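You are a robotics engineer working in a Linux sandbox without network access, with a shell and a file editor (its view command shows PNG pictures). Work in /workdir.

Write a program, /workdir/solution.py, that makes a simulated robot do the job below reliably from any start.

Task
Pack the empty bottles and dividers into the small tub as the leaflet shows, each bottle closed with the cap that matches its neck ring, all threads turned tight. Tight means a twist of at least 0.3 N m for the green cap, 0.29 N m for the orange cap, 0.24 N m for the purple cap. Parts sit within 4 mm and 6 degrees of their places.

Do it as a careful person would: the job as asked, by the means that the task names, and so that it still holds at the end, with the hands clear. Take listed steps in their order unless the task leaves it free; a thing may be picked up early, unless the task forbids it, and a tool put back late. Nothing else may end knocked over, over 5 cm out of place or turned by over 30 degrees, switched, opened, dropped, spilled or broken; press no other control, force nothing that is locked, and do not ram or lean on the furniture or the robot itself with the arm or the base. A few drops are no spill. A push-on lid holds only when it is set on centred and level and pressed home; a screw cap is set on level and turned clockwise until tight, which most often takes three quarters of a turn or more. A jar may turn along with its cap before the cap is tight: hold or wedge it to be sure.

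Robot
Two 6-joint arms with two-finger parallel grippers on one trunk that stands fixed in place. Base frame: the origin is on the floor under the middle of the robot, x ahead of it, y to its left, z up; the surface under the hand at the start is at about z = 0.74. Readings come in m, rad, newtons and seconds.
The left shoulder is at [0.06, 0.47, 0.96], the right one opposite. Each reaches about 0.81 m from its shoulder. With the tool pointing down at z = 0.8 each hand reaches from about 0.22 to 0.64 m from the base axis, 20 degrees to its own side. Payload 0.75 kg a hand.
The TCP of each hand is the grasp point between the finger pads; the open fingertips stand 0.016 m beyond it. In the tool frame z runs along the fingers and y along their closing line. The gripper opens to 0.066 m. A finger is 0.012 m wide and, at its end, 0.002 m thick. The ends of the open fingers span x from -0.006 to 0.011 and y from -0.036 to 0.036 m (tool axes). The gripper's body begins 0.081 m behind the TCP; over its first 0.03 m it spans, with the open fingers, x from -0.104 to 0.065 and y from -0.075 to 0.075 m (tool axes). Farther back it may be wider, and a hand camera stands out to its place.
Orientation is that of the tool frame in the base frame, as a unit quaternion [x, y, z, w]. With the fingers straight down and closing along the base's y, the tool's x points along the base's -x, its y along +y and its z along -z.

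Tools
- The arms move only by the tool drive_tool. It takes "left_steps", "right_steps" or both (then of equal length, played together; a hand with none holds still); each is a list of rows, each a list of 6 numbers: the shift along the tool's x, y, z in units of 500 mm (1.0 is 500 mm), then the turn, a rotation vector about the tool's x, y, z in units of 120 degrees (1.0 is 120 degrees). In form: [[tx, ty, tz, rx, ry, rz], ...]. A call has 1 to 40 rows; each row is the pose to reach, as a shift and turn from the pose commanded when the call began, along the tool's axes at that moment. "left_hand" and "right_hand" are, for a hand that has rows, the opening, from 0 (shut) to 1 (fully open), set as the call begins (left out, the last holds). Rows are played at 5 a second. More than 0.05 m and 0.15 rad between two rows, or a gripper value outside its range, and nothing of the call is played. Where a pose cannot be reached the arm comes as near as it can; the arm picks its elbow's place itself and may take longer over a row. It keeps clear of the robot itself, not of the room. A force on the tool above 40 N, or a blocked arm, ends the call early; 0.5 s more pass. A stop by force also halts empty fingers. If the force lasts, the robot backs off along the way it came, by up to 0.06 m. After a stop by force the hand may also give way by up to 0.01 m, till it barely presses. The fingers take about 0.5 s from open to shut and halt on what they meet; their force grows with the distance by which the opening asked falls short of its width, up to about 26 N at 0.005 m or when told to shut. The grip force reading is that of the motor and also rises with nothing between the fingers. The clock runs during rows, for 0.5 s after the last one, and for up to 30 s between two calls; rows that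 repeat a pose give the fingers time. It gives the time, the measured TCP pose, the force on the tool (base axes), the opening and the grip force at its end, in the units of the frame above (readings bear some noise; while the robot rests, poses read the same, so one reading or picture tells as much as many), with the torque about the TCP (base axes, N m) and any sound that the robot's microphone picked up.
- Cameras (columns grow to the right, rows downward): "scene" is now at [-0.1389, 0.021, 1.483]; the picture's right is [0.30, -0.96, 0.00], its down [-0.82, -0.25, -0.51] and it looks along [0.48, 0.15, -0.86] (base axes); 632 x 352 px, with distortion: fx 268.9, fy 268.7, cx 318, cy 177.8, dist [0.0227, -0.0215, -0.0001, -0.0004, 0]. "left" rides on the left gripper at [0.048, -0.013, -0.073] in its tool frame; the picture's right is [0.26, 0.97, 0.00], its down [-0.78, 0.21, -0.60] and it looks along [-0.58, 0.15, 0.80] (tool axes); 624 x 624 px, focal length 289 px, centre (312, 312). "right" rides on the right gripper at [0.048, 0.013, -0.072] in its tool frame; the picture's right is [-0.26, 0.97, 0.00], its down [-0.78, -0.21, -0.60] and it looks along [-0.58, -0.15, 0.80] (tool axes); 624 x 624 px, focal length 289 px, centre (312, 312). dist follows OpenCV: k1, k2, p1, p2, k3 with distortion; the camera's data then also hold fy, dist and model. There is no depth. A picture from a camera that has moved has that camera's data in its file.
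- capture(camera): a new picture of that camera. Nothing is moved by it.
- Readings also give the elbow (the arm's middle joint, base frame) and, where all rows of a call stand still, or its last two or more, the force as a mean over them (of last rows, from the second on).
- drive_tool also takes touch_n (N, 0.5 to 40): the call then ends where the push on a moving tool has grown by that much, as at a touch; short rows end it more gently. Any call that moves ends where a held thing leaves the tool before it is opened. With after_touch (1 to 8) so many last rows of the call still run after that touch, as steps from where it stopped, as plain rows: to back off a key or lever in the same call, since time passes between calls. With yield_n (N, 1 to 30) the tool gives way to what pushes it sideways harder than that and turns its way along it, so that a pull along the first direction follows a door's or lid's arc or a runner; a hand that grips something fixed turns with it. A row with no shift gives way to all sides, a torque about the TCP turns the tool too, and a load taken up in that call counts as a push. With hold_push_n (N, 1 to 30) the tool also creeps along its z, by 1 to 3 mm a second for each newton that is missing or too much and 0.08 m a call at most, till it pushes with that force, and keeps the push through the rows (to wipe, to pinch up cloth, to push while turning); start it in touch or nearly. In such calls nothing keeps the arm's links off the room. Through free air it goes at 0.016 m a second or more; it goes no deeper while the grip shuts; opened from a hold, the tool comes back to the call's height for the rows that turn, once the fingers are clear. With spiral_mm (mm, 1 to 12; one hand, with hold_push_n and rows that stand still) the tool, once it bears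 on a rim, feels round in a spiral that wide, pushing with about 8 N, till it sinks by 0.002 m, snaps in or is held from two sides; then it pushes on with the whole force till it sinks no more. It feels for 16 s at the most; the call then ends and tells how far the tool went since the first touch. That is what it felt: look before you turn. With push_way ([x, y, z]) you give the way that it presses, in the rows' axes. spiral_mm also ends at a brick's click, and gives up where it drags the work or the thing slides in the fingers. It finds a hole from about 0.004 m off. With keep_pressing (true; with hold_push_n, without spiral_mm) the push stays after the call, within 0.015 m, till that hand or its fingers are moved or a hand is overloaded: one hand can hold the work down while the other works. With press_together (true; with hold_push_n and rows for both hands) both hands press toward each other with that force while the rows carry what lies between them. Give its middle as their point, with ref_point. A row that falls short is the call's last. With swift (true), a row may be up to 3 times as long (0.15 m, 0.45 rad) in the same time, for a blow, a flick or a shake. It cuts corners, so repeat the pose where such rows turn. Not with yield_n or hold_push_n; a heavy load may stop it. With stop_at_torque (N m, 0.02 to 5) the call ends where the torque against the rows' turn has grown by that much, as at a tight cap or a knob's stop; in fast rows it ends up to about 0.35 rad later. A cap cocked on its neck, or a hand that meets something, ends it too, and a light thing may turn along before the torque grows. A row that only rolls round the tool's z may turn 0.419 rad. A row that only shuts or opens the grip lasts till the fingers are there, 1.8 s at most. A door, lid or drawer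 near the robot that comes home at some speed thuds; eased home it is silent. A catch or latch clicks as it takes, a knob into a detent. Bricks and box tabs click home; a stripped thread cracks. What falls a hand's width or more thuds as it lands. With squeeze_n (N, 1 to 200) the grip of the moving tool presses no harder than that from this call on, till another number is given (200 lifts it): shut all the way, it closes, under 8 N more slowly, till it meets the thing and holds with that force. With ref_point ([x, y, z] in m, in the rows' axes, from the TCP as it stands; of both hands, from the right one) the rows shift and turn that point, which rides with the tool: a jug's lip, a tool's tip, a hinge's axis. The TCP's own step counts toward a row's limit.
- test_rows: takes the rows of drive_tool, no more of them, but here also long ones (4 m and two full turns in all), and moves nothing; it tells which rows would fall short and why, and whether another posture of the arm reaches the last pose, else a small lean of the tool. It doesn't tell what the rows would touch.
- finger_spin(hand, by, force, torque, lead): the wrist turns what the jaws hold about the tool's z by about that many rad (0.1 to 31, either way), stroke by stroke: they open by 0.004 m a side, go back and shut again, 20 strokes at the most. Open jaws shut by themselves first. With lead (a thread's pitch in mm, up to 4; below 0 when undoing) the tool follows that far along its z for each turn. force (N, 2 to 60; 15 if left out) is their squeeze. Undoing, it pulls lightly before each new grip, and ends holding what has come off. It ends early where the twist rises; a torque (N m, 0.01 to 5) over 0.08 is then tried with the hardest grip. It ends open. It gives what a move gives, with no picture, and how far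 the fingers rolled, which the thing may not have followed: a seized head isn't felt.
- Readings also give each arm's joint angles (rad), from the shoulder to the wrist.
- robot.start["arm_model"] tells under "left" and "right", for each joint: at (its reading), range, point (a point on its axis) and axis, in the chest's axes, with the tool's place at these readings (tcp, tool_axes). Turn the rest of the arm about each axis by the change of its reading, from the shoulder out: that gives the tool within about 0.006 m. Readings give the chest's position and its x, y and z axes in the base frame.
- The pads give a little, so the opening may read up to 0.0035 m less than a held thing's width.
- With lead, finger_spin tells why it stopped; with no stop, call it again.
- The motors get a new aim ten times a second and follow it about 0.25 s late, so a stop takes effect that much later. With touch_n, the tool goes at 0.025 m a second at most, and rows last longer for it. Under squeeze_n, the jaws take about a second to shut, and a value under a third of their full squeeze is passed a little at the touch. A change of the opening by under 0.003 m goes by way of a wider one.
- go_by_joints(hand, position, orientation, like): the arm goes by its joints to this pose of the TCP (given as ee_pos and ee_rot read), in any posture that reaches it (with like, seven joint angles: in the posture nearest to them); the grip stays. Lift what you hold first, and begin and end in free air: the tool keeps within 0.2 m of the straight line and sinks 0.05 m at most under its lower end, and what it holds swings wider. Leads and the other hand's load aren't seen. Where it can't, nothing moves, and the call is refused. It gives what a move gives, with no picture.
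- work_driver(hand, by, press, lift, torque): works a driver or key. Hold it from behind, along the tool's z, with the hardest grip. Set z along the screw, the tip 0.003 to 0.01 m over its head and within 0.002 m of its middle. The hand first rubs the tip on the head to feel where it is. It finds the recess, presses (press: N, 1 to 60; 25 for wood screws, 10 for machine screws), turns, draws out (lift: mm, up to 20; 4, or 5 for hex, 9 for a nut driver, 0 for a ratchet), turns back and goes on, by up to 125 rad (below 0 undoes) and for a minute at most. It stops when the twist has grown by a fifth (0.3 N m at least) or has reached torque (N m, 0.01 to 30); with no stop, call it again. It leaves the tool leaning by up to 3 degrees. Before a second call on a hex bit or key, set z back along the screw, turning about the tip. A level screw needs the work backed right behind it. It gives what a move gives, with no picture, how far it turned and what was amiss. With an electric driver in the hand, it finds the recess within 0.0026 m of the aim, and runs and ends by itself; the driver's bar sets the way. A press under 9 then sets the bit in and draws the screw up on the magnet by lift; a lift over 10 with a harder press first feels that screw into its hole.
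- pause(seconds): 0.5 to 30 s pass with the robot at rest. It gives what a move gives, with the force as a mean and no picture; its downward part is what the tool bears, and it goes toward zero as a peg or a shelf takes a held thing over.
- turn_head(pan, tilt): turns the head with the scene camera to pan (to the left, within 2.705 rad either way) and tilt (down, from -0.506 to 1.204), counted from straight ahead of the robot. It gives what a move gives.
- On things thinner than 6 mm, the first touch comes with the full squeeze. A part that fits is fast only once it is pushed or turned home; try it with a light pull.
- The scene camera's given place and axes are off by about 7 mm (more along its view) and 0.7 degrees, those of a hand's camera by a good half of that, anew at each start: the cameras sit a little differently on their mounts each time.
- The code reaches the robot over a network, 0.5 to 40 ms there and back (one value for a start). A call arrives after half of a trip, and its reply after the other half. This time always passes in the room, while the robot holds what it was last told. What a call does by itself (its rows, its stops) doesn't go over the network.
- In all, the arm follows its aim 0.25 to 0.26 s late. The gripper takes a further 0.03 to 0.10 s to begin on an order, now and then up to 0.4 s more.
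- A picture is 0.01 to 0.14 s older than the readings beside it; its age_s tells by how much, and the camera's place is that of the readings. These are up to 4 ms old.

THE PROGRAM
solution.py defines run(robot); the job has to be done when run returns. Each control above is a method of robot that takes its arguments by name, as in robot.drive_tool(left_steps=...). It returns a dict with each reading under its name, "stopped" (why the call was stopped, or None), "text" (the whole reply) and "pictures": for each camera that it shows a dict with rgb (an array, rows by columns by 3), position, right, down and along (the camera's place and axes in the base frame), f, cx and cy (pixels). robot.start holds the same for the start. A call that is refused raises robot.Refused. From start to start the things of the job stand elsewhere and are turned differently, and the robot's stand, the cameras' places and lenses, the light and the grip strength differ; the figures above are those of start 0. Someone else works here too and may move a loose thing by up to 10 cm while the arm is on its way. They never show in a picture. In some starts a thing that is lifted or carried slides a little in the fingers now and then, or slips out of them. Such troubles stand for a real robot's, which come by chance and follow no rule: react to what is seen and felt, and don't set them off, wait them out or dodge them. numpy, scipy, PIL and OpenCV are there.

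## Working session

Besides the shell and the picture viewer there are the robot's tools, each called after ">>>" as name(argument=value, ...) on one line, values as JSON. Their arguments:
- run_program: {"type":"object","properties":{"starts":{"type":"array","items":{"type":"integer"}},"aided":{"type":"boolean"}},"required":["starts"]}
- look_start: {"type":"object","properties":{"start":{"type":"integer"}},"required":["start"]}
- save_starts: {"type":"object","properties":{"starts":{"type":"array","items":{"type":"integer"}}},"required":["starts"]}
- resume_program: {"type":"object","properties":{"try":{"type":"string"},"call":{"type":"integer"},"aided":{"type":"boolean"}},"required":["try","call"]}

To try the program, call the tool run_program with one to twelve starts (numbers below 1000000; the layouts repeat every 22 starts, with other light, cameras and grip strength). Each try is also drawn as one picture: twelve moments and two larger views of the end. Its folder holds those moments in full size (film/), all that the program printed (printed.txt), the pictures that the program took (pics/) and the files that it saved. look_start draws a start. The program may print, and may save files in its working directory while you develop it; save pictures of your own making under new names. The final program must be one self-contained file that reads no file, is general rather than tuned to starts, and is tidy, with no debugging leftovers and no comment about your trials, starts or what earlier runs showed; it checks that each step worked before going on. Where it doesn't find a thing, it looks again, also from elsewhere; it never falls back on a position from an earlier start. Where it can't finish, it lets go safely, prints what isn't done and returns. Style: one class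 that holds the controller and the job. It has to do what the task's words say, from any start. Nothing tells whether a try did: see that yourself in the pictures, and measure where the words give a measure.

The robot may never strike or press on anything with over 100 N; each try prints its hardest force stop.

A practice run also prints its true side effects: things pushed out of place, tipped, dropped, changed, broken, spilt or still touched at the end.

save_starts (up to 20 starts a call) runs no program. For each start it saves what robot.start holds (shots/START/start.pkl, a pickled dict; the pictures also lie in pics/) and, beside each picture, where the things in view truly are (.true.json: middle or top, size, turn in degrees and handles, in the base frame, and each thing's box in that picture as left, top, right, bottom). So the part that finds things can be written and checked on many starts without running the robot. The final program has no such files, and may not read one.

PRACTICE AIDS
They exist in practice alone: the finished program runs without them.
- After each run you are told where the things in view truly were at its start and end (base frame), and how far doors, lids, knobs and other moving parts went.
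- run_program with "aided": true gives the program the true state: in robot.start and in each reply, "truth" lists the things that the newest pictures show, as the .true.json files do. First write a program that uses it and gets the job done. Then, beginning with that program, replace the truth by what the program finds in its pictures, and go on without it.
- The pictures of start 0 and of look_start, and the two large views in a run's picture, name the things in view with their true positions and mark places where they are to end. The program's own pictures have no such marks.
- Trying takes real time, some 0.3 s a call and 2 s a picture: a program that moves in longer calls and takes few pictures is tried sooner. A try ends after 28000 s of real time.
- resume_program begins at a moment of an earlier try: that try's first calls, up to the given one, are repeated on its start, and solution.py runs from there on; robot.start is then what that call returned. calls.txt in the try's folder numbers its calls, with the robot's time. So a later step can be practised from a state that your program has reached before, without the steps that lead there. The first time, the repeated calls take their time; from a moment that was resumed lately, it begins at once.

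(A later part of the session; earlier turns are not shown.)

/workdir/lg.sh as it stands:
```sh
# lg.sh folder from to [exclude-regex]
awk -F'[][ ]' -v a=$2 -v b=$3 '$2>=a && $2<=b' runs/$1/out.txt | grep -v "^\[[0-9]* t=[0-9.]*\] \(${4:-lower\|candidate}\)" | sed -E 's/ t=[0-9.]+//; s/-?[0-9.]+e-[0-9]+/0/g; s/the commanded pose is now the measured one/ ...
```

```bash
cd /workdir && bash lg.sh 033_start73 690 891 'lower\|candidate\|tighten' 210 | head -90
```

```text
[696] spot bottle green k135 0.7233 [0.0 -1.0 6.3 0.0 -0.0 0.0] | err [2.3 -8.1 0.0] tilt 0 in tub [-66.2 38.9 98.0] true [-62.4 30.1 98.0]
[699] hold bottle green k135 0.0511 [0.3 -0.3 -0.8 -1.2 0.8 -3.4] 3.495 0.009561 0.8592 | err [2.3 -8.1 0.0] tilt 1 in tub [-66.2 38.9 98.0] true [-62.4 30.1 98.0]
[701] spot bottle green k136 0.7696 [0.0 4.7 -0.5 0.0 -0.0 0.0] | err [0.9444 0.6594 0] tilt 1 in tub [-60.5 32.1 98.0] true [-62.4 30.1 98.0]
[701] held cap green k136 0 0 [0.8235 0.7857] [-0.6896 0.4883 -1.28 0 0 0] | err [2.351 -0.2574 0.9185] tilt 0 in tub [-65.8 32.3 231.4] true [-66.0 30.3 230.5]
[701] cap hover cap green k136 [-4.3 2.7 -39.4 9.4 6.5 -1.5] [0.8644 0.4883 0.1853] | err [2.351 -0.2574 0.9185] tilt 0 in tub [-65.8 32.3 231.4] true [-66.0 30.3 230.5]
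[707] spot bottle green k137 0.6687 [0 -0.1749 -0.3825 0 0 0] | err [1.29 0.7749 0] tilt 0 in tub [-60.8 31.8 98.0] true [-62.4 30.1 98.0]
[707] held cap green k137 0 0 [0.8235 0.6494] [-0.6383 -0.03703 -0.01605 0 0 0] | err [2.29 0.4298 1.001] tilt 0 in tub [-61.8 31.6 205.5] true [-62.4 30.1 204.5]
[707] cap hover cap green k137 [-0.9 0.1 -13.5 4.9 7.3 -1.2] [0.2261 0.4513 0.1692] | err [2.29 0.4298 1.001] tilt 0 in tub [-61.8 31.6 205.5] true [-62.4 30.1 204.5]
[713] spot bottle green k138 0.6975 [0 -0.258 -0.2544 0 0 0] | err [1.612 0.7166 0] tilt 0 in tub [-61.1 31.7 98.0] true [-62.4 30.1 98.0]
[713] held cap green k138 0 0 [0.8235 0.6827] [0.1548 -0.1098 0.1323 0 0 0] | err [2.015 0.3571 0.9706] tilt 1 in tub [-60.7 32.3 203.5] true [-61.6 30.7 202.5]
[713] cap hover cap green k138 [0.5 0.3 -11.5 -0.8 -3.4 -3.9] [0.3809 0.3415 0.3016] | err [2.015 0.3571 0.9706] tilt 1 in tub [-60.7 32.3 203.5] true [-61.6 30.7 202.5]
[715] cap down cap green k138 [-0.1 0.0 -1.5 2.1 7.0 -0.6] yaws -49.0 104.0 wrist -150 | err [2.779 0.6074 0.9684] tilt 1 in tub [-61.3 31.7 193.5] true [-61.6 30.7 192.5]
[718] stroke cap green k138 304.3 True [0.4179 0.1123 0.9444] yaws 7.0 104.0 wrist 154 | err [2.285 -0.2029 1.586] tilt 1 in tub [-61.3 32.7 192.1] true [-61.6 30.7 190.5]
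[724] regrip 0.0301 [0.4185 0.1117 0.9434]
[726] !! left stopped in row 5 (left hand): the torque grew by the amount asked;  [close_bottles close_bottle screw roll play]
[726] stroke cap green k138 436.7 False [0.4198 0.1129 0.9427] yaws -125.0 104.0 wrist -11 | err [2.792 -0.1071 1.198] tilt 1 in tub [-62.0 30.9 190.7] true [-61.9 29.3 189.5]
[744] closed cap green k138 0.42 | err [4.7 -3.2 -2.5] tilt 1 in tub [-65.2 32.6 188.0] true [-61.9 29.3 190.5]
[746] checkpoint cap1green call 746 cpu 53.62 wall 21:23:51
[746] aside cap orange [0.2971 -0.1723 0] [0.295 0.035 -1.571] 7.448
[752] spot cap orange k139 0.8889 [1.879 -0.8264 0 0 0 0] | err [4.9 -1.1 0.0] tilt 0
[755] take right cap orange width 0.0306 miss [-0.66 -0.4272 -0.7928 -0.7039 -0.05147 0.4347]
[759] held cap orange k140 0 0 [0.8235] [-1.193 -0.4037 -0.7544 0 0 0] | err [5.2 -0.8 -1.7] tilt 1
[764] spot cap orange k141 0.8889 [-0.3116 -1.08 0 0 0 0] | err [5.9 -1.7 0.0] tilt 0
[768] spot cap orange k142 0.8889 [-1.26 -1.217 0 0 0 0] | err [4.7 -0.4 0.0] tilt 0
[771] take left cap orange width 0.0301 miss [-0.6 0.7 -2.9 1.2 3.5 -2.3]
[781] spot bottle orange k143 0.7898 [0.0 0.6 4.0 -0.0 -0.0 0.0] | err [2.1 -6.9 0.0] tilt 0 in tub [0.6 36.6 98.0] true [3.6 29.0 98.0]
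[784] hold bottle orange k143 0.0506 [0.5 -0.9 -1.1 -1.8 2.1 -4.2] 1.868 0.009349 0.8596 | err [3.1 -7.9 -1.0] tilt 0 in tub [0.6 36.6 98.0] true [5.0 28.6 99.0]
[786] spot bottle orange k144 0.7167 [0.0 5.6 -3.1 -0.0 -0.0 0.0] | err [1.434 0.7112 0] tilt 0 in tub [5.6 29.5 98.0] true [4.1 28.1 98.0]
[786] held cap orange k144 0 0 [0.8235 0.7412] [-2.024 0.0889 -2.462 0 0 0] | err [1.879 1.184 0.273] tilt 0 in tub [1.2 32.2 228.8] true [-0.2 31.4 228.5]
[786] cap hover cap orange k144 [-2.4 4.2 -36.8 7.7 4.3 0.4] [-1.071 0.0889 0.4019] | err [1.879 1.184 0.273] tilt 0 in tub [1.2 32.2 228.8] true [-0.2 31.4 228.5]
[792] spot bottle orange k145 0.6687 [0 0.3681 -0.5413 0 0 0] | err [1.352 1.157 0] tilt 0 in tub [5.9 29.2 98.0] true [4.1 28.1 98.0]
[792] held cap orange k145 0 0 [0.8235 0.7167] [-0.1562 0.09523 -0.2497 0 0 0] | err [3.073 1.261 0.2844] tilt 0 in tub [5.7 30.1 203.8] true [5.3 30.0 203.5]
[792] cap hover cap orange k145 [0.5 0.8 -11.8 3.1 3.2 1.0] [-1.227 0.1841 0.1522] | err [3.073 1.261 0.2844] tilt 0 in tub [5.7 30.1 203.8] true [5.3 30.0 203.5]
[798] spot bottle orange k146 0.7167 [0 0.2213 0.08574 0 0 0] | err [1.319 1.108 0] tilt 0 in tub [5.9 29.3 98.0] true [4.1 28.1 98.0]
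[798] held cap orange k146 0 0 [0.8235 0.7308] [0.3343 0.05049 -0.1161 0 0 0] | err [2.15 1.231 0.3111] tilt 0 in tub [6.1 29.2 204.8] true [5.0 28.6 204.5]
[798] cap hover cap orange k146 [0.2 -0.2 -12.8 0.4 -2.4 1.2] [-0.893 0.2346 0.03607] | err [2.15 1.231 0.3111] tilt 0 in tub [6.1 29.2 204.8] true [5.0 28.6 204.5]
[800] cap down cap orange k146 [-0.2 -0.5 -0.9 4.4 7.7 2.8] yaws -97.0 69.0 wrist -137 | err [1.748 1.392 0.4101] tilt 1 in tub [5.7 28.8 192.9] true [4.1 28.1 192.5]
[803] stroke cap orange k146 290.4 True [0.3626 0.1485 0.9437] yaws -28.0 69.0 wrist 154 | err [1.851 0.4849 0.1191] tilt 1 in tub [6.0 30.0 191.6] true [5.3 30.0 191.5]
[809] regrip 0.0297 [0.3627 0.1484 0.9426]
[811] !! left stopped in row 7 (left hand): the torque grew by the amount asked;  [close_bottles close_bottle screw roll play]
[811] stroke cap orange k146 434.6 False [0.3631 0.149 0.9421] yaws -172.0 69.0 wrist 1 | err [2.182 -0.04218 -0.3547] tilt 0 in tub [5.1 29.0 190.1] true [5.0 28.6 190.5]
[825] closed cap orange k146 0.415 | err [2.7 -7.8 -15.5] tilt 0 in tub [0.0 32.6 188.0] true [3.0 34.9 203.5]
[825] checkpoint cap1orange call 825 cpu 55.33 wall 21:28:53
[825] aside cap purple [0.441 -0.432 0] [0.295 0.035 -1.571] 7.858
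[832] spot cap purple k147 0.1481 [-0.8 -6.7 0.0 0.0 0.0 0.0] | err [2.2 -9.7 0.0] tilt 0
[832] find again cap purple table
[838] spot cap purple k150 0.12 [0.6734 -0.1911 0 0 0 0] | err [3.6 -3.2 -1.0] tilt 0
[891] Traceback (most recent call last):
[891] cpu 58.28
```

```bash
cd /workdir && cat src/p_handling.py
```

```text
    # ---- Picking up and setting down ----

    def plan_carry(self, hands, thing, grasps, targets, target_cost, landing, others=()):
        """The best way to take the thing and set it on one of the targets, or None.

        The landing lists the shifts from the target that the thing passes on its way down.
        """
        solids, plans = self.solids(thing) + list(others), []
        for hand, (variants, cost) in itertools.product(hands, zip(grasps.poses, grasps.cost)):
            poses = thing.pose @ variants
            paths = np.stack([poses @ shift(z=-0.06), poses @ shift(z=-0.025), poses, shift(z=grasps.rise) @ poses], 1)
            pick = self.choose(hand, paths, cost, grasps.opening, solids, margin=0.0, comfort=0.012)
            if pick is None or plans and pick.cost > min(plan.cost for plan in plans):
                continue
            plan = SimpleNamespace(hand=hand, thing=thing, grasps=grasps, grasp=variants[0], pick=pick,
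                                   spin=variants[pick.index] @ invert(variants[0]), targets=targets, target_cost=target_cost,
                                   seats=invert(self.tub.pose) @ targets, landing=shift(*np.vstack([landing, np.zeros(3)]).T))
            if self.plan_put(plan, plan.grasp, pick.joints[-1]):
                plan.cost = pick.cost + plan.put.cost
                plans.append(plan)
        return min(plans, key=lambda plan: plan.cost, default=None)

    def plan_put(self, plan, grasp, like=None):
        """Chooses among the plan's targets for a thing that is held like this."""
        plan.put = self.choose(plan.hand, plan.landing @ (plan.targets @ grasp)[:, None], plan.target_cost,
                               plan.grasps.opening, self.solids(plan.thing), margin=0.0, comfort=0.012, like=like)
        plan.target = plan.put and plan.targets[plan.put.index]
        return plan.put is not None

    def take(self, plan, force=FULL_SQUEEZE):
        """Grips the thing as planned and lifts it; False where it has moved or the fingers miss it."""
        hand, thing, grasps = plan.hand, plan.thing, plan.grasps
        giver = OTHER[hand] if self.arm[OTHER[hand]].held is thing else None
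        if not giver:
            self.park(OTHER[hand])
        self.travel(hand, plan.pick.joints[0], grasps.opening)
        if not self.look_at(thing, hand):
            return False
        goal = thing.pose @ plan.spin @ plan.grasp
        self.glide(hand, goal @ shift(z=-0.028))
        if not self.in_place(hand):
            return False
        self.glide(hand, goal, step=0.012)
        self.settle(hand, 0.0015, tries=2)
        got = self.shut(hand, force)
        self.note('take', hand, thing.kind, thing.sort, 'width', got, 'miss', self.miss(hand) * 1000)  #dev
        if not grasps.width[0] < got < grasps.width[1]:
            self.let_go(hand, grasps.opening)
            return False
        hold = squared(invert(self.pose(hand)) @ thing.pose @ plan.spin, plan.grasp)
        if giver:
            self.let_go(giver, grasps.opening)
        self.set_held(hand, thing, hold)
        self.arm[hand].grasp, self.arm[hand].held_width = plan.grasp, got
        self.glide(hand, shift(z=grasps.rise) @ self.pose(hand), step=0.015)
        if giver:
            self.park(giver)
        return self.holds(hand)

    def in_place(self, hand):
        """Settles the hand before it goes for a grip; one that stays off its aim draws back to begin anew."""
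        if self.settle(hand, 0.0015) < 0.0045:
            return True
        self.note('not in place', self.miss(hand) * 1000)  #dev
        self.glide(hand, self.pose(hand) @ shift(z=-0.03))
        self.arm[hand].in_step = False
        return False

    def set_held(self, hand, thing, hold):
        """Notes the pose of the held thing in the tool's frame."""
        arm = self.arm[hand]
        arm.held, arm.hold, arm.load, thing.place = thing, hold, placed_balls(thing, hold), 'hand'

    def holds(self, hand):
        """Whether the fingers still have their thing between them."""
        arm = self.arm[hand]
        if arm.held:
            arm.held.pose = self.pose(hand) @ arm.hold
            if self.width(hand) < 0.6 * arm.held_width - 0.0002:
                self.note('lost', arm.held.kind, self.width(hand), arm.held_width)  #dev
                arm.held.place, arm.held, arm.load = 'lost', None, None
        return arm.held is not None

    def let_go(self, hand, opening, place='table'):
        """Opens the fingers and draws them back."""
        arm = self.arm[hand]
        if arm.held:
            arm.held.pose, arm.held.place = self.pose(hand) @ arm.hold, place
        arm.held = arm.load = None
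        self.grip(hand, opening)
        self.glide(hand, shift(z=0.02) @ self.pose(hand) @ shift(z=-0.045))

    def left_behind(self, hand, cap, low):
        """Looks whether a cap that was let go at the low pose stayed; one that clings to a finger is wiped off there."""
        place, high = cap.pose, self.pose(hand)
        for _ in range(4):
            pictures, clings = [self.snap(hand)], False
            if self.spot(cap, pictures):
                return True
            for side in (0.5, -0.5):
                cap.pose = high @ shift(y=side * (self.width(hand) - 2 * CAP_RADIUS)) @ invert(low) @ place
                clings = clings or self.spot(cap, pictures)
            cap.pose = place
            if not clings:
                break
            self.glide(hand, shift(z=-0.005) @ low, step=0.012)
            self.play(hand, self.arm[hand].command @ turn(2, np.tile([0.4, 0, -0.4, 0], 3)))
            self.glide(hand, high, step=0.008)
        return False

    def bring_over(self, plan):
        """Carries the held thing to where its landing begins."""
        self.travel(plan.hand, plan.put.joints[0])
        return self.holds(plan.hand)

    def lower(self, hand, goal, heights, focus=(0, 0, 0), limit=0.0045):
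        """Comes down on the goal by way of these heights over it; False where something holds it up."""
        for height in heights:
            self.glide(hand, shift(z=height) @ goal, step=0.008)
            miss = self.miss(hand, shift(z=height) @ goal, focus)
            self.note('lower', height, miss * 1000)  #dev
            if miss[2] < -limit:
                return False
        return True

    # ---- Making room ----

    def owner(self, thing):
        """The hand on the thing's side of the rack."""
        return 'left' if thing.pose[1, 3] > self.rack.pose[1, 3] else 'right'

    def free_spots(self, thing, hand, keep_out, taker):
        """Free places within the hand's reach from which the taker can go on with the thing, and their cost."""
        bottle, side = thing.kind == 'bottle', SIDE[hand]
        x, y, yaw = grid(np.arange(self.edge + 0.03, self.back - 0.03, 0.02), side * np.arange(-0.2, 0.54, 0.015),
                         rad([140, 160, 180, 200, 220, 0] if bottle else [0, 90, 180, 270]))
        poses, balls = resting(thing.kind, (x, y, yaw)), balls_of(thing)
        points = carry(poses, balls[:, :3])
        room = (gap(points, self.solids(thing)[1:] + keep_out) - balls[:, 3]).min(1)
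        free = (room > 0.018) & (points[..., 0].min(1) > self.edge + 0.022) & (abs(points[..., 1]).max(1) < 0.52)
        poses, room, yaw = poses[free], room[free], yaw[free]
        cost = 60 * np.maximum(0.035 - room, 0) + 3 * abs(yaw - np.pi) * bottle
        if taker == hand:
            cost += 25 * abs(side * poses[:, 1, 3] - (0.5 if hand == self.capper else 0.3))
            cost += 10 * abs(poses[:, 0, 3] - self.edge - 0.06) * (not bottle)
        grasps = neck_grasps() if bottle else cap_grasps([0])
        paths = above(poses @ grasps.poses[0, 0] @ turn(2, 0 if bottle else 0.4 * side), 0, 0.1)
        joints, strain = self.strain(taker, paths)
        if bottle:
            joints = joints[strain.argmin(0), np.arange(len(paths)), 0]
            cost += 800 * np.maximum(0.01 - self.clearance(taker, joints, grasps.opening, self.solids(thing)[1:]), 0)
        return poses, cost + np.minimum(strain.min(0), 100 * norm(poses[:, :3, 3] - SHOULDER[taker], axis=1))

    def set_down(self, plan):
        """Lays the held thing on the plan's spot on the table, and looks whether it lies there."""
        hand, thing = plan.hand, plan.thing
        if not self.bring_over(plan) or not self.check_hold(hand, [self.snap(hand)]):
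            return False
        self.lower(hand, plan.target @ invert(self.arm[hand].hold), (0.012, 0.0005))
        low = self.pose(hand)
        self.let_go(hand, plan.grasps.opening)
        thing.pose = plan.target
        return thing.kind == 'cap' and self.left_behind(hand, thing, low) or self.look_at(thing, hand)

    def lay_back(self, plan):
        """Lays a bottle or cap that the hand could not fit on the table, to take it anew."""
        if self.holds(plan.hand):
            plan.targets, plan.target_cost = self.free_spots(plan.thing, plan.hand, self.station_room(), plan.hand)
            plan.landing = shift(z=np.array([0.07, 0]))
            if not self.plan_put(plan, plan.grasp):
                raise RuntimeError('there is no room to lay the %s %s down' % (plan.thing.sort, plan.thing.kind))
            self.park(OTHER[plan.hand])
            self.set_down(plan)

    def put_aside(self, thing, keep_out, taker=None, first=None):
        """Lays a bottle or cap on a free spot, a bottle if possible with its neck toward the robot."""
        for _ in range(5):
            if thing.place == 'lost':
                self.find_again(thing)
            grasps, plan = body_grasps() if thing.kind == 'bottle' else cap_grasps([0, 20, 35, 50]), None
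            for hand in sorted(self.free_hands(), key=lambda hand: hand != (first or self.owner(thing))):
                plan = plan or self.plan_carry([hand], thing, grasps, *self.free_spots(thing, hand, keep_out, taker or hand),
                                               [0.07 * Z])
            if plan is None:
                break
            self.note('aside', thing.kind, thing.sort, place_of(thing.pose), place_of(plan.target), plan.cost)  #dev
            if self.take(plan, LIGHT_SQUEEZE if thing.kind == 'cap' else FULL_SQUEEZE) and self.set_down(plan):
                return
        raise RuntimeError('the %s %s could not be moved' % (thing.sort, thing.kind))

    # ---- Setting things into the tub ----

    def watch(self, plan):
        """Sends the other hand to where its camera sees the held thing come down, and how it pivots between the pads."""
        hand, point, across = OTHER[plan.hand], plan.target[:3, 3] + 0.04 * Z, plan.put.path[-1, :3, 1]
        toward = heading(across * ((point - SHOULDER[hand]) @ across))
        others = [solid for joints in plan.put.joints for solid in self.arm_solids(plan.hand, joints)]
        view = self.choose_view(hand, point, 0.26, rad(50), toward, others)
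        if view is not None:
            self.travel(hand, view, FULL_OPENING)

    def come_over_tub(self, plan):
        """Brings the held thing over one of its seats and the other hand to watch; returns both hands' pictures."""
        for _ in range(4):
            plan.targets = self.tub.pose @ plan.seats
            if not self.holds(plan.hand):
                return None
            if not self.plan_put(plan, invert(self.arm[plan.hand].hold)):
                self.bring_tub()
                continue
            if not self.bring_over(plan):
                return None
            self.watch(plan)
            pictures = [self.snap(hand) for hand in SIDE]
            if self.spot(self.tub, pictures):
                return pictures
            before = self.tub.pose
            self.find_again(self.tub)
            self.park(OTHER[plan.hand])
            if distance(before, self.tub.pose) < 0.005 and self.bring_over(plan):
                self.watch(plan)
                return [self.snap(hand) for hand in SIDE]
        raise RuntimeError('the tub is out of reach')

    def insert(self, plan, heights, tolerance):
        """Lowers the held thing into its place by way of these heights, steering by both cameras till it goes in."""
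        hand, thing, arm = plan.hand, plan.thing, self.arm[plan.hand]
        foot = [-BOTTLE_HALF, 0, 0, 1] if thing.kind == 'bottle' else [0, 0, -DIVIDER_HEIGHT / 2, 1]
        pictures, aligned, blocked = self.come_over_tub(plan), False, 0
        for _ in range(6 if thing.kind == 'bottle' else 2 * len(FEEL)):
            if not pictures or not self.check_hold(hand, pictures, self.tub):
                return False
            thing.seat = plan.seats[plan.put.index]
            goal = self.tub.pose @ shift(*FEEL[max(blocked - 1, 0)]) @ thing.seat @ invert(arm.hold)
            focus = (arm.hold @ foot)[:3]
            step = norm(self.miss(hand, shift(z=heights[0]) @ goal, focus)[:3])
            self.glide(hand, shift(z=heights[0]) @ goal)
            self.settle(hand, tolerance, focus, 6)
            self.tell(thing, 'hover', step, self.miss(hand, None, focus) * 1000)  #dev
            if aligned and step < 5 * tolerance:
                if self.lower(hand, goal, heights[1:2], focus):
                    self.settle(hand, tolerance, focus, 3)
                    if self.lower(hand, goal, heights[2:], focus):
                        self.let_go(hand, plan.grasps.opening, 'tub')
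                        return self.sits(thing)
                self.glide(hand, shift(z=heights[0] + 0.012 - self.pose(hand)[2, 3] + goal[2, 3]) @ self.pose(hand))
                aligned, blocked = False, blocked + 1
            else:
                aligned = True
            pictures = [self.snap(hand) for hand in SIDE]
            self.spot(self.tub, pictures)
        if thing.kind == 'divider':
            raise RuntimeError('a %s divider does not go into the tub' % thing.sort)
        self.lay_back(plan)
        return False

    def sits(self, thing):
        """Looks whether a thing that was let go sits in its place; if not, it counts as lying where it is seen."""
        pictures = [self.snap(hand) for hand in SIDE]
        self.spot(self.tub, pictures)
        seated = thing.pose
        for attempt in range(2):
            thing.pose = seated
            shown, = self.fit([thing], pictures, lambda thing: 0.0007 * np.repeat([1, 0], 3) + freedom(thing, PLAY[thing.kind], 0))
            self.tell(thing, 'sits', shown, (thing.pose - seated)[:3, 3] * 1000)  #dev
            if shown > SURE[thing.kind] and abs(thing.pose[2, 3] - seated[2, 3]) < 0.003:
                thing.pose = seated
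                return True
            if not attempt:
                pictures = self.look_around(seated[:3, 3])
                self.spot(self.tub, pictures)
                seated = thing.pose
        thing.place, best = 'lost', (SURE[thing.kind], seated)
        for rise, pivot in itertools.product((0.015, 0.03, 0.045, 0.06, 0.075), (0, 0.12, -0.12, 0.24, -0.24)):
            thing.pose = shift(z=rise) @ seated @ turn(1, pivot)
            shown = thing.kind == 'divider' and self.fit([thing], pictures, lambda thing: 1.5 * HELD['divider'])[0]
            if shown > best[0]:
                thing.place, best = 'rim', (shown, thing.pose)
        thing.pose = best[1]
        return False

    def pack(self, thing, pick_up, heights, tolerance):
        """Gets a thing into the tub; pick_up takes it and returns the plan, or None if that failed."""
        for _ in range(6):
            if thing.place == 'lost':
                self.find_again(thing)
            self.bring_tub()
            plan = pick_up()
            if plan and self.insert(plan, heights, tolerance):
                return
        raise RuntimeError('the %s %s could not be packed' % (thing.sort, thing.kind))
```

```bash
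cd /workdir && head -3 runs/033_start73/trace.txt | cut -c1-400; awk -F'[][ ]' '($1>=808 && $1<=830) || ($2>=808 && $2<=830)' runs/033_start73/trace.txt | cut -c1-330; cat cw.py; ls runs/033_start73 | head -30; ls runs/033_start73/film
```

```text
1 0.8 l joints [0.312  0.1675 1.1082] [ 0.5  0.2 -0.8  2.   1.1  0.4] q [ 0.88  0.12  1.25 -0.    1.75  0.88] F [7.3, -9.2, 2.7] T [0.08, 0.25, -0.04] w 0.066
2 4.1 l  [0.2712 0.4999 1.0399] [-1.2  0.1  0.1 -3.3  3.   1.8] q [-0.12 -0.55  2.15 -0.02  1.44  0.23] F [5.6, -0.1, 5.2] T [-0.1, 0.18, 0.03] w 0.066
3 4.9 r joints [ 0.2799 -0.0714  1.0665] [ 0.2 -0.2  0.3  1.5 -0.2  1. ] q [1.07 0.34 1.08 0.   1.71 1.06] F [1.8, 2.0, -4.3] T [0.22, -0.15, -0.02] w 0.066
469 809.5 r  [0.2909 0.1285 0.8689] [-0.  -0.4 -2.1 -2.8  4.  -1. ] q [ 1.26  0.77  1.66 -2.84  0.67 -0.21] F [-1.1, -1.2, 1.5] T [-0.28, 0.14, 0.03] w 0.0616
470 811.4 r  [0.309  0.1623 0.8578] [ 0.7  0.1  0.6 -0.3 -3.6 -1.2] q [ 1.25  0.88  1.45 -2.82  0.57 -0.23] F [-0.4, 1.0, -1.1] T [-0.12, 0.13, 0.01] w 0.0616
471 812.9 r  [0.31   0.1619 0.8588] [-0.3  0.5 -0.3 -2.4  3.5  0.4] q [ 1.25  0.88  1.45 -2.81  0.58 -0.24] F [1.0, 2.1, -0.5] T [0.04, 0.01, -0.05] w 0.0508
472 814.6 r  [0.3106 0.1617 0.8579] [-1.5 -0.2 -4.2 -8.6 -0.   7. ] q [ 1.25  0.88  1.45 -2.8   0.58 -0.25] F [2.3, 1.8, 0.1] T [-0.17, 0.08, 0.09] w 0.0508
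474 816.2 l  [0.3166 0.1783 0.9559] [-1.2 -0.2 -1.6  1.2  2.8 -1. ] q [ 0.85  0.14  1.74 -0.    1.25  2.42] F [1.9, -1.7, 1.1] T [0.06, 0.02, 0.03] w 0.0299
475 817.5 l  [0.3147 0.1783 0.9538] [ 0.8 -0.2  0.5 -3.1 -1.4  1.6] q [0.85 0.15 1.74 0.   1.25 2.42] F [0.0, -0.9, -1.5] T [0.04, -0.05, -0.01] w 0.0299
476 818.9 l  [0.3171 0.1765 0.9541] [-1.7  1.6  0.1  6.8  2.8 -4.1] q [0.85 0.15 1.74 0.   1.25 2.42] F [4.2, -4.5, -0.3] T [-0.15, -0.16, -0.02] w 0.0299
477 820.3 l  [0.3161 0.1776 0.9544] [-0.6  0.5 -0.1  2.6  1.4 -4. ] q [0.85 0.15 1.74 0.   1.25 2.42] F [2.4, -2.2, -1.4] T [-0.21, -0.11, 0.01] w 0.0299
478 821.6 l  [0.3156 0.1782 0.9543] [-0.2 -0.1 -0.  -0.2  1.4 -1.2] q [ 0.85  0.15  1.74 -0.    1.25  2.42] F [1.5, -1.9, 0.4] T [0.12, 0.28, 0.04] w 0.0299
480 823.0 l  [0.3143 0.1792 0.953 ] [ 0.1 -1.1  1.2 -4.5 -2.9 -1.2] q [ 0.85  0.15  1.75 -0.    1.25  2.42] F [-2.6, 2.5, -3.8] T [-0.22, -0.24, -0.02] w 0.0299
481 824.3 l  [0.3146 0.1783 0.9541] [-0.2 -0.2  0.   2.6 -1.5 -4. ] q [0.85 0.14 1.75 0.   1.25 2.42] F [2.3, -3.5, -0.1] T [0.22, 0.08, -0.02] w 0.0299
482 825.6 l  [0.3144 0.178  0.9544] [-0.   0.1 -0.3 -0.2  1.3  1.6] q [ 0.85  0.14  1.75 -0.    1.25  2.42] F [-2.8, 1.6, -3.5] T [-0.25, -0.21, -0.01] w 0.0299
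484 827.5 l  [0.3146 0.1783 0.9453] [-0.4 -0.  -1.2  3.8  3.  -0.1] q [0.85 0.17 1.75 0.   1.25 2.42] F [-1.9, 1.3, -2.1] T [-0.12, -0.12, 0.02] w 0.0299
485 828.6 l  [0.3145 0.1787 0.9419] [-0.4 -0.3 -2.8  0.9  3.1  0.6] q [0.85 0.16 1.77 0.   1.21 2.42] F [8.8, -8.6, 2.9] T [0.37, 0.23, 0.02] w 0.0299
808 1347.0 l  [0.3623 0.1481 0.9426] [  -0.5    0.4   -1.6    0.4    3.  1102.1] q [ 0.82  0.33  1.53 -0.    1.29  2.49] F [0.0, 0.3, -0.7] T [-0.06, 0.05, 0.02] w 0.04
809 1348.5 l  [0.3627 0.1484 0.9426] [-0.6 -0.1 -0.7  2.6  0.3 -9.9] q [ 0.82  0.33  1.53 -0.    1.28  2.5 ] F [1.9, -2.1, 1.3] T [0.29, 0.03, -0.02] w 0.0297
810 1354.2 l  [0.3629 0.1489 0.9422] [  -0.8   -0.6   -0.4   -5.6    4.7 1974.9] q [ 0.82  0.33  1.53 -0.    1.29  0.51] F [2.8, -2.6, 0.7] T [0.18, 0.05, 0.09] w 0.0297
811 1356.1 l  [0.3631 0.149  0.9421] [  -1.    -0.7   -0.3  -10.7    4.4 2505.6] q [ 0.82  0.33  1.53 -0.    1.29 -0.02] F [-3.8, 4.3, -0.7] T [-0.24, -0.27, -0.39] w 0.0297
812 1356.8 l  [0.363  0.1491 0.9422] [-0.3 -0.2 -0.4 -1.1  1.   4.3] q [ 0.82  0.33  1.53 -0.    1.29 -0.03] F [-2.0, 4.3, 0.1] T [-0.22, -0.22, -0.04] w 0.0297
813 1357.7 l  [0.3631 0.1491 0.9422] [-0.6  0.1 -0.4  0.4  2.3  0.4] q [ 0.82  0.33  1.52 -0.    1.29 -0.03] F [-3.0, 3.8, -0.3] T [-0.25, -0.23, -0.09] w 0.0297
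814 1358.4 l  [0.3631 0.1491 0.9422] [-0.6  0.1 -0.4  0.4  2.4  4.8] q [ 0.82  0.33  1.52 -0.    1.29 -0.03] F [-3.1, 2.2, -0.7] T [-0.13, -0.2, 0.19] w 0.0297
815 1359.3 l  [0.3632 0.1491 0.9423] [-0.5 -0.2 -0.2 -0.3  1.7 -2.2] q [ 0.82  0.33  1.52 -0.    1.29 -0.03] F [-2.5, 2.3, 0.1] T [-0.11, -0.18, 0.16] w 0.0297
816 1360.0 l  [0.3632 0.1491 0.9423] [-0.5 -0.2 -0.2  0.7 -0.7 11.3] q [ 0.82  0.33  1.52 -0.    1.29 -0.04] F [-2.9, 1.9, -0.7] T [-0.02, -0.16, 0.39] w 0.0297
817 1360.9 l  [0.3633 0.1491 0.9423] [-0.6 -0.2 -0.2  0.8 -0.8 -0.7] q [ 0.82  0.33  1.52 -0.    1.29 -0.05] F [-2.0, 0.9, 0.1] T [0.02, -0.19, 0.38] w 0.0297
818 1361.6 l  [0.3633 0.1491 0.9424] [-0.6 -0.2 -0.3  1.7  1.4 23.4] q [ 0.82  0.33  1.52 -0.    1.29 -0.07] F [-2.1, 1.5, 0.6] T [0.04, -0.17, 0.41] w 0.0297
819 1362.5 l  [0.3634 0.1491 0.9425] [-0.8 -0.1 -0.3  1.8  1.4 -0.6] q [ 0.81  0.33  1.52 -0.    1.29 -0.07] F [-2.7, 2.1, 0.5] T [0.0, -0.14, 0.43] w 0.0297
820 1363.2 l  [0.3634 0.1491 0.9425] [-0.8 -0.1 -0.3  1.9  1.8 21.8] q [ 0.81  0.33  1.52 -0.    1.29 -0.09] F [-2.5, 1.0, 1.1] T [0.01, -0.15, 0.43] w 0.0297
821 1364.2 l  [0.3634 0.1491 0.9425] [-0.1  0.5 -0.3  2.   1.8  0.6] q [ 0.81  0.33  1.52 -0.    1.29 -0.09] F [-2.3, 0.6, 0.6] T [0.0, -0.17, 0.42] w 0.0297
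822 1364.8 l  [0.3636 0.1491 0.9426] [-0.3  0.5 -0.4  2.   2.  19.4] q [ 0.81  0.33  1.52 -0.    1.29 -0.11] F [1.3, -2.4, 1.2] T [0.25, 0.06, 0.47] w 0.0297
823 1365.8 l  [0.3635 0.1491 0.9425] [-0.2  0.5 -0.3  2.1  2.  -1.6] q [ 0.81  0.33  1.52 -0.    1.29 -0.11] F [1.7, -2.8, 2.3] T [0.25, 0.08, 0.46] w 0.0297
824 1367.3 l  [0.3619 0.1479 0.9423] [ 1.4  1.6 -0.1  3.1 -0.3 31.4] q [ 0.82  0.33  1.52 -0.    1.29 -0.14] F [0.5, 0.2, 0.1] T [-0.14, -0.04, 0.08] w 0.0416
825 1369.2 l  [0.3617 0.1482 1.0169] [  0.1  -0.2  -9.6  16.   15.6 -29.9] q [ 0.82  0.27  1.36 -0.    1.49 -0.11] F [3.1, -3.3, 1.5] T [0.16, 0.29, -0.02] w 0.0416
826 1370.3 l joints [0.3606 0.1493 1.0276] [ 0.3  0.4  0.6 -1.1  0.6  1.4] q [ 0.82  0.24  1.36 -0.    1.49 -0.11] F [6.0, -7.3, -1.0] T [-0.01, -0.06, 0.0] w 0.0416
827 1373.8 l  [0.2715 0.5008 1.0406] [-1.5 -0.8 -0.6 -2.5  0.6  0.8] q [-0.12 -0.55  2.15 -0.02  1.45  0.23] F [6.3, 1.5, 2.3] T [-0.1, 0.05, -0.03] w 0.0416
828 1374.6 r joints [0.3612 0.14   0.8893] [ 0.4 -0.   0.1 -2.3 -0.6  0.1] q [ 1.16  0.83  1.47 -2.82  0.59 -0.24] F [1.0, 3.2, -7.4] T [0.15, -0.14, 0.01] w 0.0506
829 1376.0 r  [0.3544 0.1259 0.9802] [-0.  -0.1  0.4 -2.5  1.6 -1.5] q [ 1.17  0.63  1.57 -2.82  0.6  -0.24] F [5.4, 13.6, -5.1] T [-0.14, 0.18, 0.04] w 0.0506
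830 1379.5 r  [ 0.563  -0.2733  0.8917] [ -122.1  -158.6   -72.2   938.4   487.2 -1444.1] q [ 0.62  0.49  1.77 -1.37  0.73 -0.19] F [10.1, 7.9, -5.4] T [0.1, 0.11, 0.29] w 0.0504
import glob,re,sys,numpy as np
# widths while a cap is held: list of (min width in the hold) for each hold that ends by opening
out=[]
for f in sorted(glob.glob('runs/0%s/trace.txt'%sys.argv[1])):
    run={'l':[], 'r':[]}
    for l in open(f):
        t=l.split(); h=t[2]; w=float(t[-1]); z=float(re.search(r'\[([^\]]*)\]',l).group(1).split()[2])
        if 0.025<w<0.033: run[h].append((int(t[0]),w,z))
        else:
            if len(run[h])>=3: out.append((f.split('/')[1],h,run[h][0][0],run[h][-1][0],run[h][0][1],run[h][-1][1],run[h][-1][2]))
            run[h]=[]
T=[o for o in out if o[6]<0.8]; B=[o for o in out if o[6]>=0.8]
for n,A in(('table',T),('bottle',B)):
    w=np.array([o[5] for o in A]); print(n,len(A),np.percentile(w,[0,1,5,25,50,75,95,100]))
    for o in sorted(A,key=lambda o:o[5])[:14]: print('  ',o)
calls.txt
cp_bottles.pkl
cp_cap0green.pkl
cp_cap0orange.pkl
cp_cap0purple.pkl
cp_cap1green.pkl
cp_cap1orange.pkl
cp_dividers.pkl
cp_survey.pkl
film
film.png
fits.pkl
k001.jpg
k001.png
k002.jpg
k002.png
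k003.jpg
k003.png
k004.jpg
k004.png
k005.jpg
k005.png
k006.jpg
k006.png
k007.jpg
k007.png
k008.jpg
k008.png
k009.jpg
k009.png
00_0s.png
01_43s.png
02_96s.png
03_161s.png
04_228s.png
05_366s.png
06_507s.png
07_777s.png
08_909s.png
09_1068s.png
10_1318s.png
11_1490s.png
```

```bash
cd /workdir && cat src/m_motion.py
```

```text
    # ---- Moving the arms ----

    def read_joints(self, hand):
        return np.delete(self.state[hand + '_joint angles'], 2)

    def joints(self, hand):
        return self.read_joints(hand) + self.arm[hand].offset

    def read_pose(self, hand):
        pose = shift(*self.state[hand + '_ee_pos'])
        pose[:3, :3] = Rotation.from_quat(self.state[hand + '_ee_rot']).as_matrix()
        return pose

    def correction(self, hand, read_joints):
        """What turns a pose as the motors read it into the true one."""
        return forward(hand, read_joints + self.arm[hand].offset) @ invert(forward(hand, read_joints))

    def pose(self, hand):
        return self.correction(hand, self.read_joints(hand)) @ self.read_pose(hand)

    def goal(self, hand):
        return forward(hand, self.arm[hand].aim)

    def width(self, hand):
        return self.state[hand + '_gripper_width']

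    def forget_command(self, hand):
        """After a stop both arms go on from about the measured pose."""
        arm = self.arm[hand]
        arm.command, arm.aim, arm.way, arm.extra = self.read_pose(hand), self.joints(hand), np.zeros(6), np.zeros(6)
        arm.in_step = False

    def cut_short(self, hand):
        """Whether the last call ended before it was through."""
        hands = list(SIDE) if self.state['stopped'] else [hand] * ('out of reach' in self.state['text'])
        for side in hands:
            self.forget_command(side)
        return bool(hands)

    def play(self, hand, poses, opening=None, **options):
        """Sends commanded poses as rows; tells whether they all ran."""
        arm, rows = self.arm[hand], []
        for start, end in zip([arm.command] + list(poses), poses):
            step = untwist(invert(start) @ end)
            rolls_only = norm(step[:5]) < 1e-4
            rows += list(between(start, end, int(max(norm(step[:3]) / 0.048, norm(step[3:]) / (0.41 if rolls_only else 0.145))) + 1))
        if opening is not None:
            options[hand + '_hand'] = float(np.clip(opening / FULL_OPENING, 0, 1))
        while rows:
            turned = norm(untwist(invert(arm.command) @ np.array(rows[:40]))[:, 3:], axis=1)
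            count = int(np.argmax(np.r_[turned, np.pi] > 2.0))
            steps = untwist(invert(arm.command) @ np.array(rows[:count])) / np.repeat([0.5, rad(120)], 3)
            self.state = self.robot.drive_tool(**{hand + '_steps': steps.tolist()}, **options)
            arm.command, rows = rows[count - 1], rows[count:]
            self.trace(hand)  #dev
            if self.cut_short(hand):
                return False
        return True

    def command_for(self, hand, lead=1):
        """The command that brings the arm to its aim; without the lead for friction, the one that keeps it there."""
        arm = self.arm[hand]
        return forward(hand, arm.aim - arm.offset - lag(hand, arm.aim, lead * arm.way) + lead * arm.extra)

    def follow(self, hand, path, rest=(1, 0), **options):
        """Follows true joint angles row by row, leading each joint by its friction; rest lists the leads at the end."""
        arm, poses = self.arm[hand], []
        arm.aim, arm.way, arm.extra = self.joints(hand), np.zeros(6), np.zeros(6)
        arm.aim += self.wrist_slack(arm.aim, path[0])
        last = arm.aim
        for joints in path:
            moves = abs(joints - last) > 0.0015
            arm.way, last = np.where(moves, np.sign(joints - last), arm.way), np.where(moves, joints, last)
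            if not poses:
                poses.append(self.command_for(hand))
            arm.aim = joints
            poses.append(self.command_for(hand))
        return self.play(hand, poses + [self.command_for(hand, lead) for lead in rest], **options)

    @staticmethod
    def wrist_slack(joints, other):
        """The part of the difference that a nearly straight wrist can take up without turning the tool."""
        idle = np.array([0, 0, 0, 1, 0, -1.0])
        return idle * np.clip(idle @ (other - joints) / 2, -0.05, 0.05) * (abs(joints[4]) < 0.3)

    def glide(self, hand, goal, step=0.02, angle=0.1, **options):
        """Moves the tool along a straight line."""
        start, path = self.pose(hand), [self.joints(hand)]
        way = untwist(invert(start) @ goal)
        for pose in between(start, goal, int(max(norm(way[:3]) / step, norm(way[3:]) / angle)) + 1):
            path.append(nearest_joints(hand, pose, path[-1]))
        return self.follow(hand, path[1:], **options)

    def dip(self, hand, depth):
        """Lowers the tool by the shoulder alone: the other joints stay put, so their friction can't drag it aside."""
        arm, start, poses = self.arm[hand], self.joints(hand)[1], []
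        angle = depth / norm((self.pose(hand)[:3, 3] - SHOULDER[hand])[:2])
        arm.way, arm.extra = np.eye(6)[1], np.zeros(6)
        for part, lead in ((0, 1), (1 / 3, 1), (2 / 3, 1), (1, 1), (1, 1), (1, 0)):
            arm.aim = np.where(arm.way, start + part * angle, arm.aim)
            poses.append(self.command_for(hand, lead))
        self.play(hand, poses)

    def miss(self, hand, goal=None, focus=(0, 0, 0)):
        """Shift (of the focus, a point in the tool frame) and turn that are left to the goal."""
        goal, pose = self.goal(hand) if goal is None else goal, self.pose(hand)
        return np.r_[(goal - pose)[:3] @ np.r_[focus, 1], untwist(goal @ invert(pose))[3:]]

    def settle(self, hand, tolerance=0.0012, focus=(0, 0, 0), tries=4):
        """Nudges the joints that friction has left off their aim."""
        arm, weight = self.arm[hand], np.array([1, 1, 0.6, 0.08, 0.08, 0.08])
        for _ in range(tries):
            error = self.miss(hand, focus=focus) * weight
            if norm(error) < tolerance or norm(error) > 0.03:
                break
            effect = np.array([self.miss(hand, forward(hand, arm.aim + step), focus) * weight - error
                               for step in 0.001 * np.eye(6)]).T / 0.001
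            change = np.linalg.solve(effect.T @ effect + 0.02 ** 2 * np.eye(6), effect.T @ error)
            matter = abs(change) * norm(effect, axis=0)
            chosen = matter > min(tolerance / 2, 0.9 * matter.max())
            onward = np.sign(change) == arm.way
            arm.extra = np.where(chosen, np.where(onward, arm.extra + change, -0.3 * change), arm.extra)
            arm.way = np.where(chosen, np.sign(change), arm.way)
            self.play(hand, [self.command_for(hand, lead) for lead in (1, 1, 1, 0)])
        return norm(self.miss(hand, focus=focus) * weight)

    def grip(self, hand, opening, **options):
        """Sets the opening and gives the fingers time; returns the width that they come to."""
        self.play(hand, [self.arm[hand].command] * 4, opening, **options)
        return self.width(hand)

    def shut(self, hand, force=FULL_SQUEEZE):
        """Shuts the fingers on what is between them; returns its width."""
        return self.grip(hand, 0, squeeze_n=force)

    def swing(self, hand, goal, **options):
        """Moves all joints evenly; a way through the straight wrist is left to go_by_joints."""
        start = self.joints(hand)
        if min(abs(start[4]), abs(goal[4])) > 0.2 and start[4] * goal[4] > 0:
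            poses = forward(hand, np.linspace(start, goal, 9))
            steps = untwist(invert(poses[:-1]) @ poses[1:])
            count = int(8 * max(norm(steps[:, :3], axis=1).max() / 0.04, norm(steps[:, 3:], axis=1).max() / 0.14)) + 1
            return self.follow(hand, np.linspace(start, goal, count + 1)[1:], **options)
        if options.get('opening') is not None:
            self.grip(hand, options['opening'])
        return all(self.jump(hand, joints) for joints in np.linspace(start, goal, int(abs(goal - start).max() / 0.9) + 2)[1:])

    def jump(self, hand, goal):
        """Goes by the joints; this also pins down the pose that the robot takes as commanded."""
        arm, start = self.arm[hand], self.joints(hand)
        arm.aim, arm.way, arm.extra = goal, np.sign(goal - start) * (abs(goal - start) > 0.02), np.zeros(6)
        command = self.command_for(hand)
        try:
            self.state = self.robot.go_by_joints(
                hand=hand, position=command[:3, 3].tolist(), like=np.insert(goal - arm.offset, 2, 0).tolist(),
                orientation=Rotation.from_matrix(command[:3, :3]).as_quat().tolist())
        except self.robot.Refused as why:
            self.note('refused', why)  #dev
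            return self.follow(hand, np.linspace(start, goal, 13)[1:])
        arm.command, arm.in_step = command, True
        self.trace(hand, 'joints')  #dev
        return not self.cut_short(hand)

    # ---- Planning motions ----

    def arm_solids(self, hand, joints=None):
        elbow, wrist, tip = links(hand, self.joints(hand) if joints is None else joints)
        return [rod(SHOULDER[hand], elbow[:3, 3], 0.04), rod(elbow[:3, 3], wrist[:3, 3], 0.04),
                block(tip @ shift(z=-0.16), [0, 0, 0.07], 0.04), block(tip @ shift(z=-0.09), [0.03, 0.076, 0.016]),
                block(tip @ shift(-0.022, 0, -0.105), [0.082, 0.025, 0.033]),
                block(tip @ shift(z=-0.055), [0.028, self.width(hand) / 2 + 0.029, 0.02]),
                block(tip @ shift(z=-0.01), [0.016, self.width(hand) / 2 + 0.02, 0.026])]

    def clearance(self, hand, joints, opening, solids, load=None):
        """How near hand, forearm and load come to the solids and to the robot's stand, for each posture."""
        elbow, wrist, tip = links(hand, joints)
        balls = hand_balls(opening) if load is None else np.vstack([hand_balls(opening), load])
        forearm = carry(elbow, np.outer([0.05, 0.12, 0.19, 0.25], Z))
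        points = np.concatenate([carry(tip, balls[:, :3]), forearm], -2)
        stand = [block(shift(*SHOULDER[hand] - 0.1 * Z), [0, 0, 0.17], 0.11), block(shift(), STAND)]
        return (gap(points, solids + stand) - np.r_[balls[:, 3], [0.036] * 4]).min(-1)

    @staticmethod
    def strain(hand, paths):
        """Joints and cost (infinite where out of range) of tool paths (n x steps), for both wrist postures."""
        joints, span = inverse(hand, paths)
        room = np.minimum(joints - JOINT_LOW, JOINT_HIGH - joints).min(-1)
        cost = ((np.maximum(span - 0.545, 0) / 0.02) ** 2 + (np.maximum(0.3 - room, 0) / 0.15) ** 2
                + (np.maximum(0.45 - abs(joints[..., 4]), 0) / 0.15) ** 2)
        cost = np.where((span > REACH) | (room < 0.1) | (abs(joints[..., 4]) < 0.12), np.inf, cost).max(-1)
        if paths.shape[1] > 1:
            cost[abs(np.diff(joints, axis=-2)).max((-1, -2)) > 1.3] = np.inf
        return joints, cost

    def choose(self, hand, paths, cost, opening, solids, load=None, margin=0.002, comfort=0.02, like=None):
        """The best of the tool paths that is in reach and clear, or None."""
        like = self.joints(hand) if like is None else like
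        joints, strain = self.strain(hand, paths)
        total = (strain + cost + 0.15 * abs(joints[:, :, 0] - like).sum(-1)).ravel()
        joints, order, best = joints.reshape((-1,) + joints.shape[2:]), np.argsort(total), None
        order = order[np.isfinite(total[order])]
        for batch in np.split(order, range(40, len(order), 40)):
            if not len(batch) or best and total[batch[0]] > best.cost:
                break
            room = self.clearance(hand, joints[batch], opening, solids, load).min(-1)
            rating = np.where(room < margin, np.inf, total[batch] + 6 * np.maximum(1 - room / comfort, 0) ** 2)
            k = rating.argmin()
            if rating[k] < (best.cost if best else np.inf):
                index = batch[k] % len(paths)
                best = SimpleNamespace(hand=hand, index=index, path=paths[index], joints=joints[batch[k]],
                                       cost=rating[k], room=room[k])
        return best

    def route(self, hand, goal, opening, solids):
        """Waypoints in joint space that keep clear on the way to the goal."""
        start, load = self.joints(hand), self.arm[hand].load

        def rate(route):
            way = np.vstack([np.linspace(a, b, int(abs(b - a).max() / 0.07) + 2) for a, b in zip(route, route[1:])])
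            room = self.clearance(hand, way, opening, solids, load)
            tips = forward(hand, way)[:, :3, 3]
            wanted = np.minimum.reduce([np.full(len(way), 0.03)] + [
                room[end] - 0.002 + 0.2 * norm(tips - tips[end], axis=1) for end in (0, -1)])
            return min((room - wanted).min(), (REACH + 0.012 - inverse(hand, forward(hand, way))[1]).min())

        def raised(joints, angle):
            return np.clip(joints - angle * np.array([0, 1, -0.5, 0, 0, 0]), JOINT_LOW + 0.1, JOINT_HIGH - 0.1)

        def opened(joints, part):
            return joints + part * (OPEN_POSTURE - joints) * [0, 1, 1, 1, 1, 0]

        routes = [[start, goal]]
        for change, amount in itertools.product((raised, opened), (0.2, 0.4, 0.7)):
            up, over = change(start, amount), change(goal, amount)
            routes += [[start, (up + over) / 2, goal], [start, over, goal], [start, up, goal], [start, up, over, goal]]
        for change in (raised, opened) * 50:
            amounts = self.random.uniform(0.1, 0.8, 3)
            middle = change((start + goal) / 2, amounts[2]) + self.random.normal(0, 0.35, 6)
            routes.append([start, change(start, amounts[0] / 2), raised(middle, 0), change(goal, amounts[1] / 2), goal])
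        best, best_rating = None, -np.inf
        for route in routes:
            rating = rate(route)
            if rating > best_rating:
                best, best_rating = route, rating
            if rating >= 0:
                break
        self.note('route', len(best), round(best_rating, 4), [f.name for f in traceback.extract_stack()[-5:-2]]) if best_rating < 0 else 0  #dev
        if best_rating < -0.022:
            raise RuntimeError('there is no clear way for the %s arm' % hand)
        return best[1:]

    def travel(self, hand, goal, opening=None):
        """Goes through free air to these joint angles."""
        for _ in range(3):
            if not self.arm[hand].in_step:
                self.jump(hand, self.joints(hand) - [0, 0.025, 0, 0, 0, 0])
            solids = self.solids() + self.arm_solids(OTHER[hand])
            if self.holds(OTHER[hand]):
                solids += solids_of(self.arm[OTHER[hand]].held)
            route = self.route(hand, goal, max(self.width(hand), opening or 0), solids)
            if all(self.swing(hand, joints, opening=opening, rest=(1, 0) * (joints is route[-1])) for joints in route):
                if norm(self.miss(hand, forward(hand, goal))[:3]) < 0.014:
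                    return
                self.note('off', self.miss(hand, forward(hand, goal)) * 1000)  #dev
                self.arm[hand].in_step = False
        raise RuntimeError('the %s arm did not get where it should' % hand)

    def park(self, hand):
        pose = shift(0.27, 0.5 * SIDE[hand], 1.04) @ tool(0.35 * SIDE[hand], 0.1)
        if norm(self.miss(hand, pose)[:3]) > 0.03:
            self.travel(hand, inverse(hand, pose)[0][0])
```

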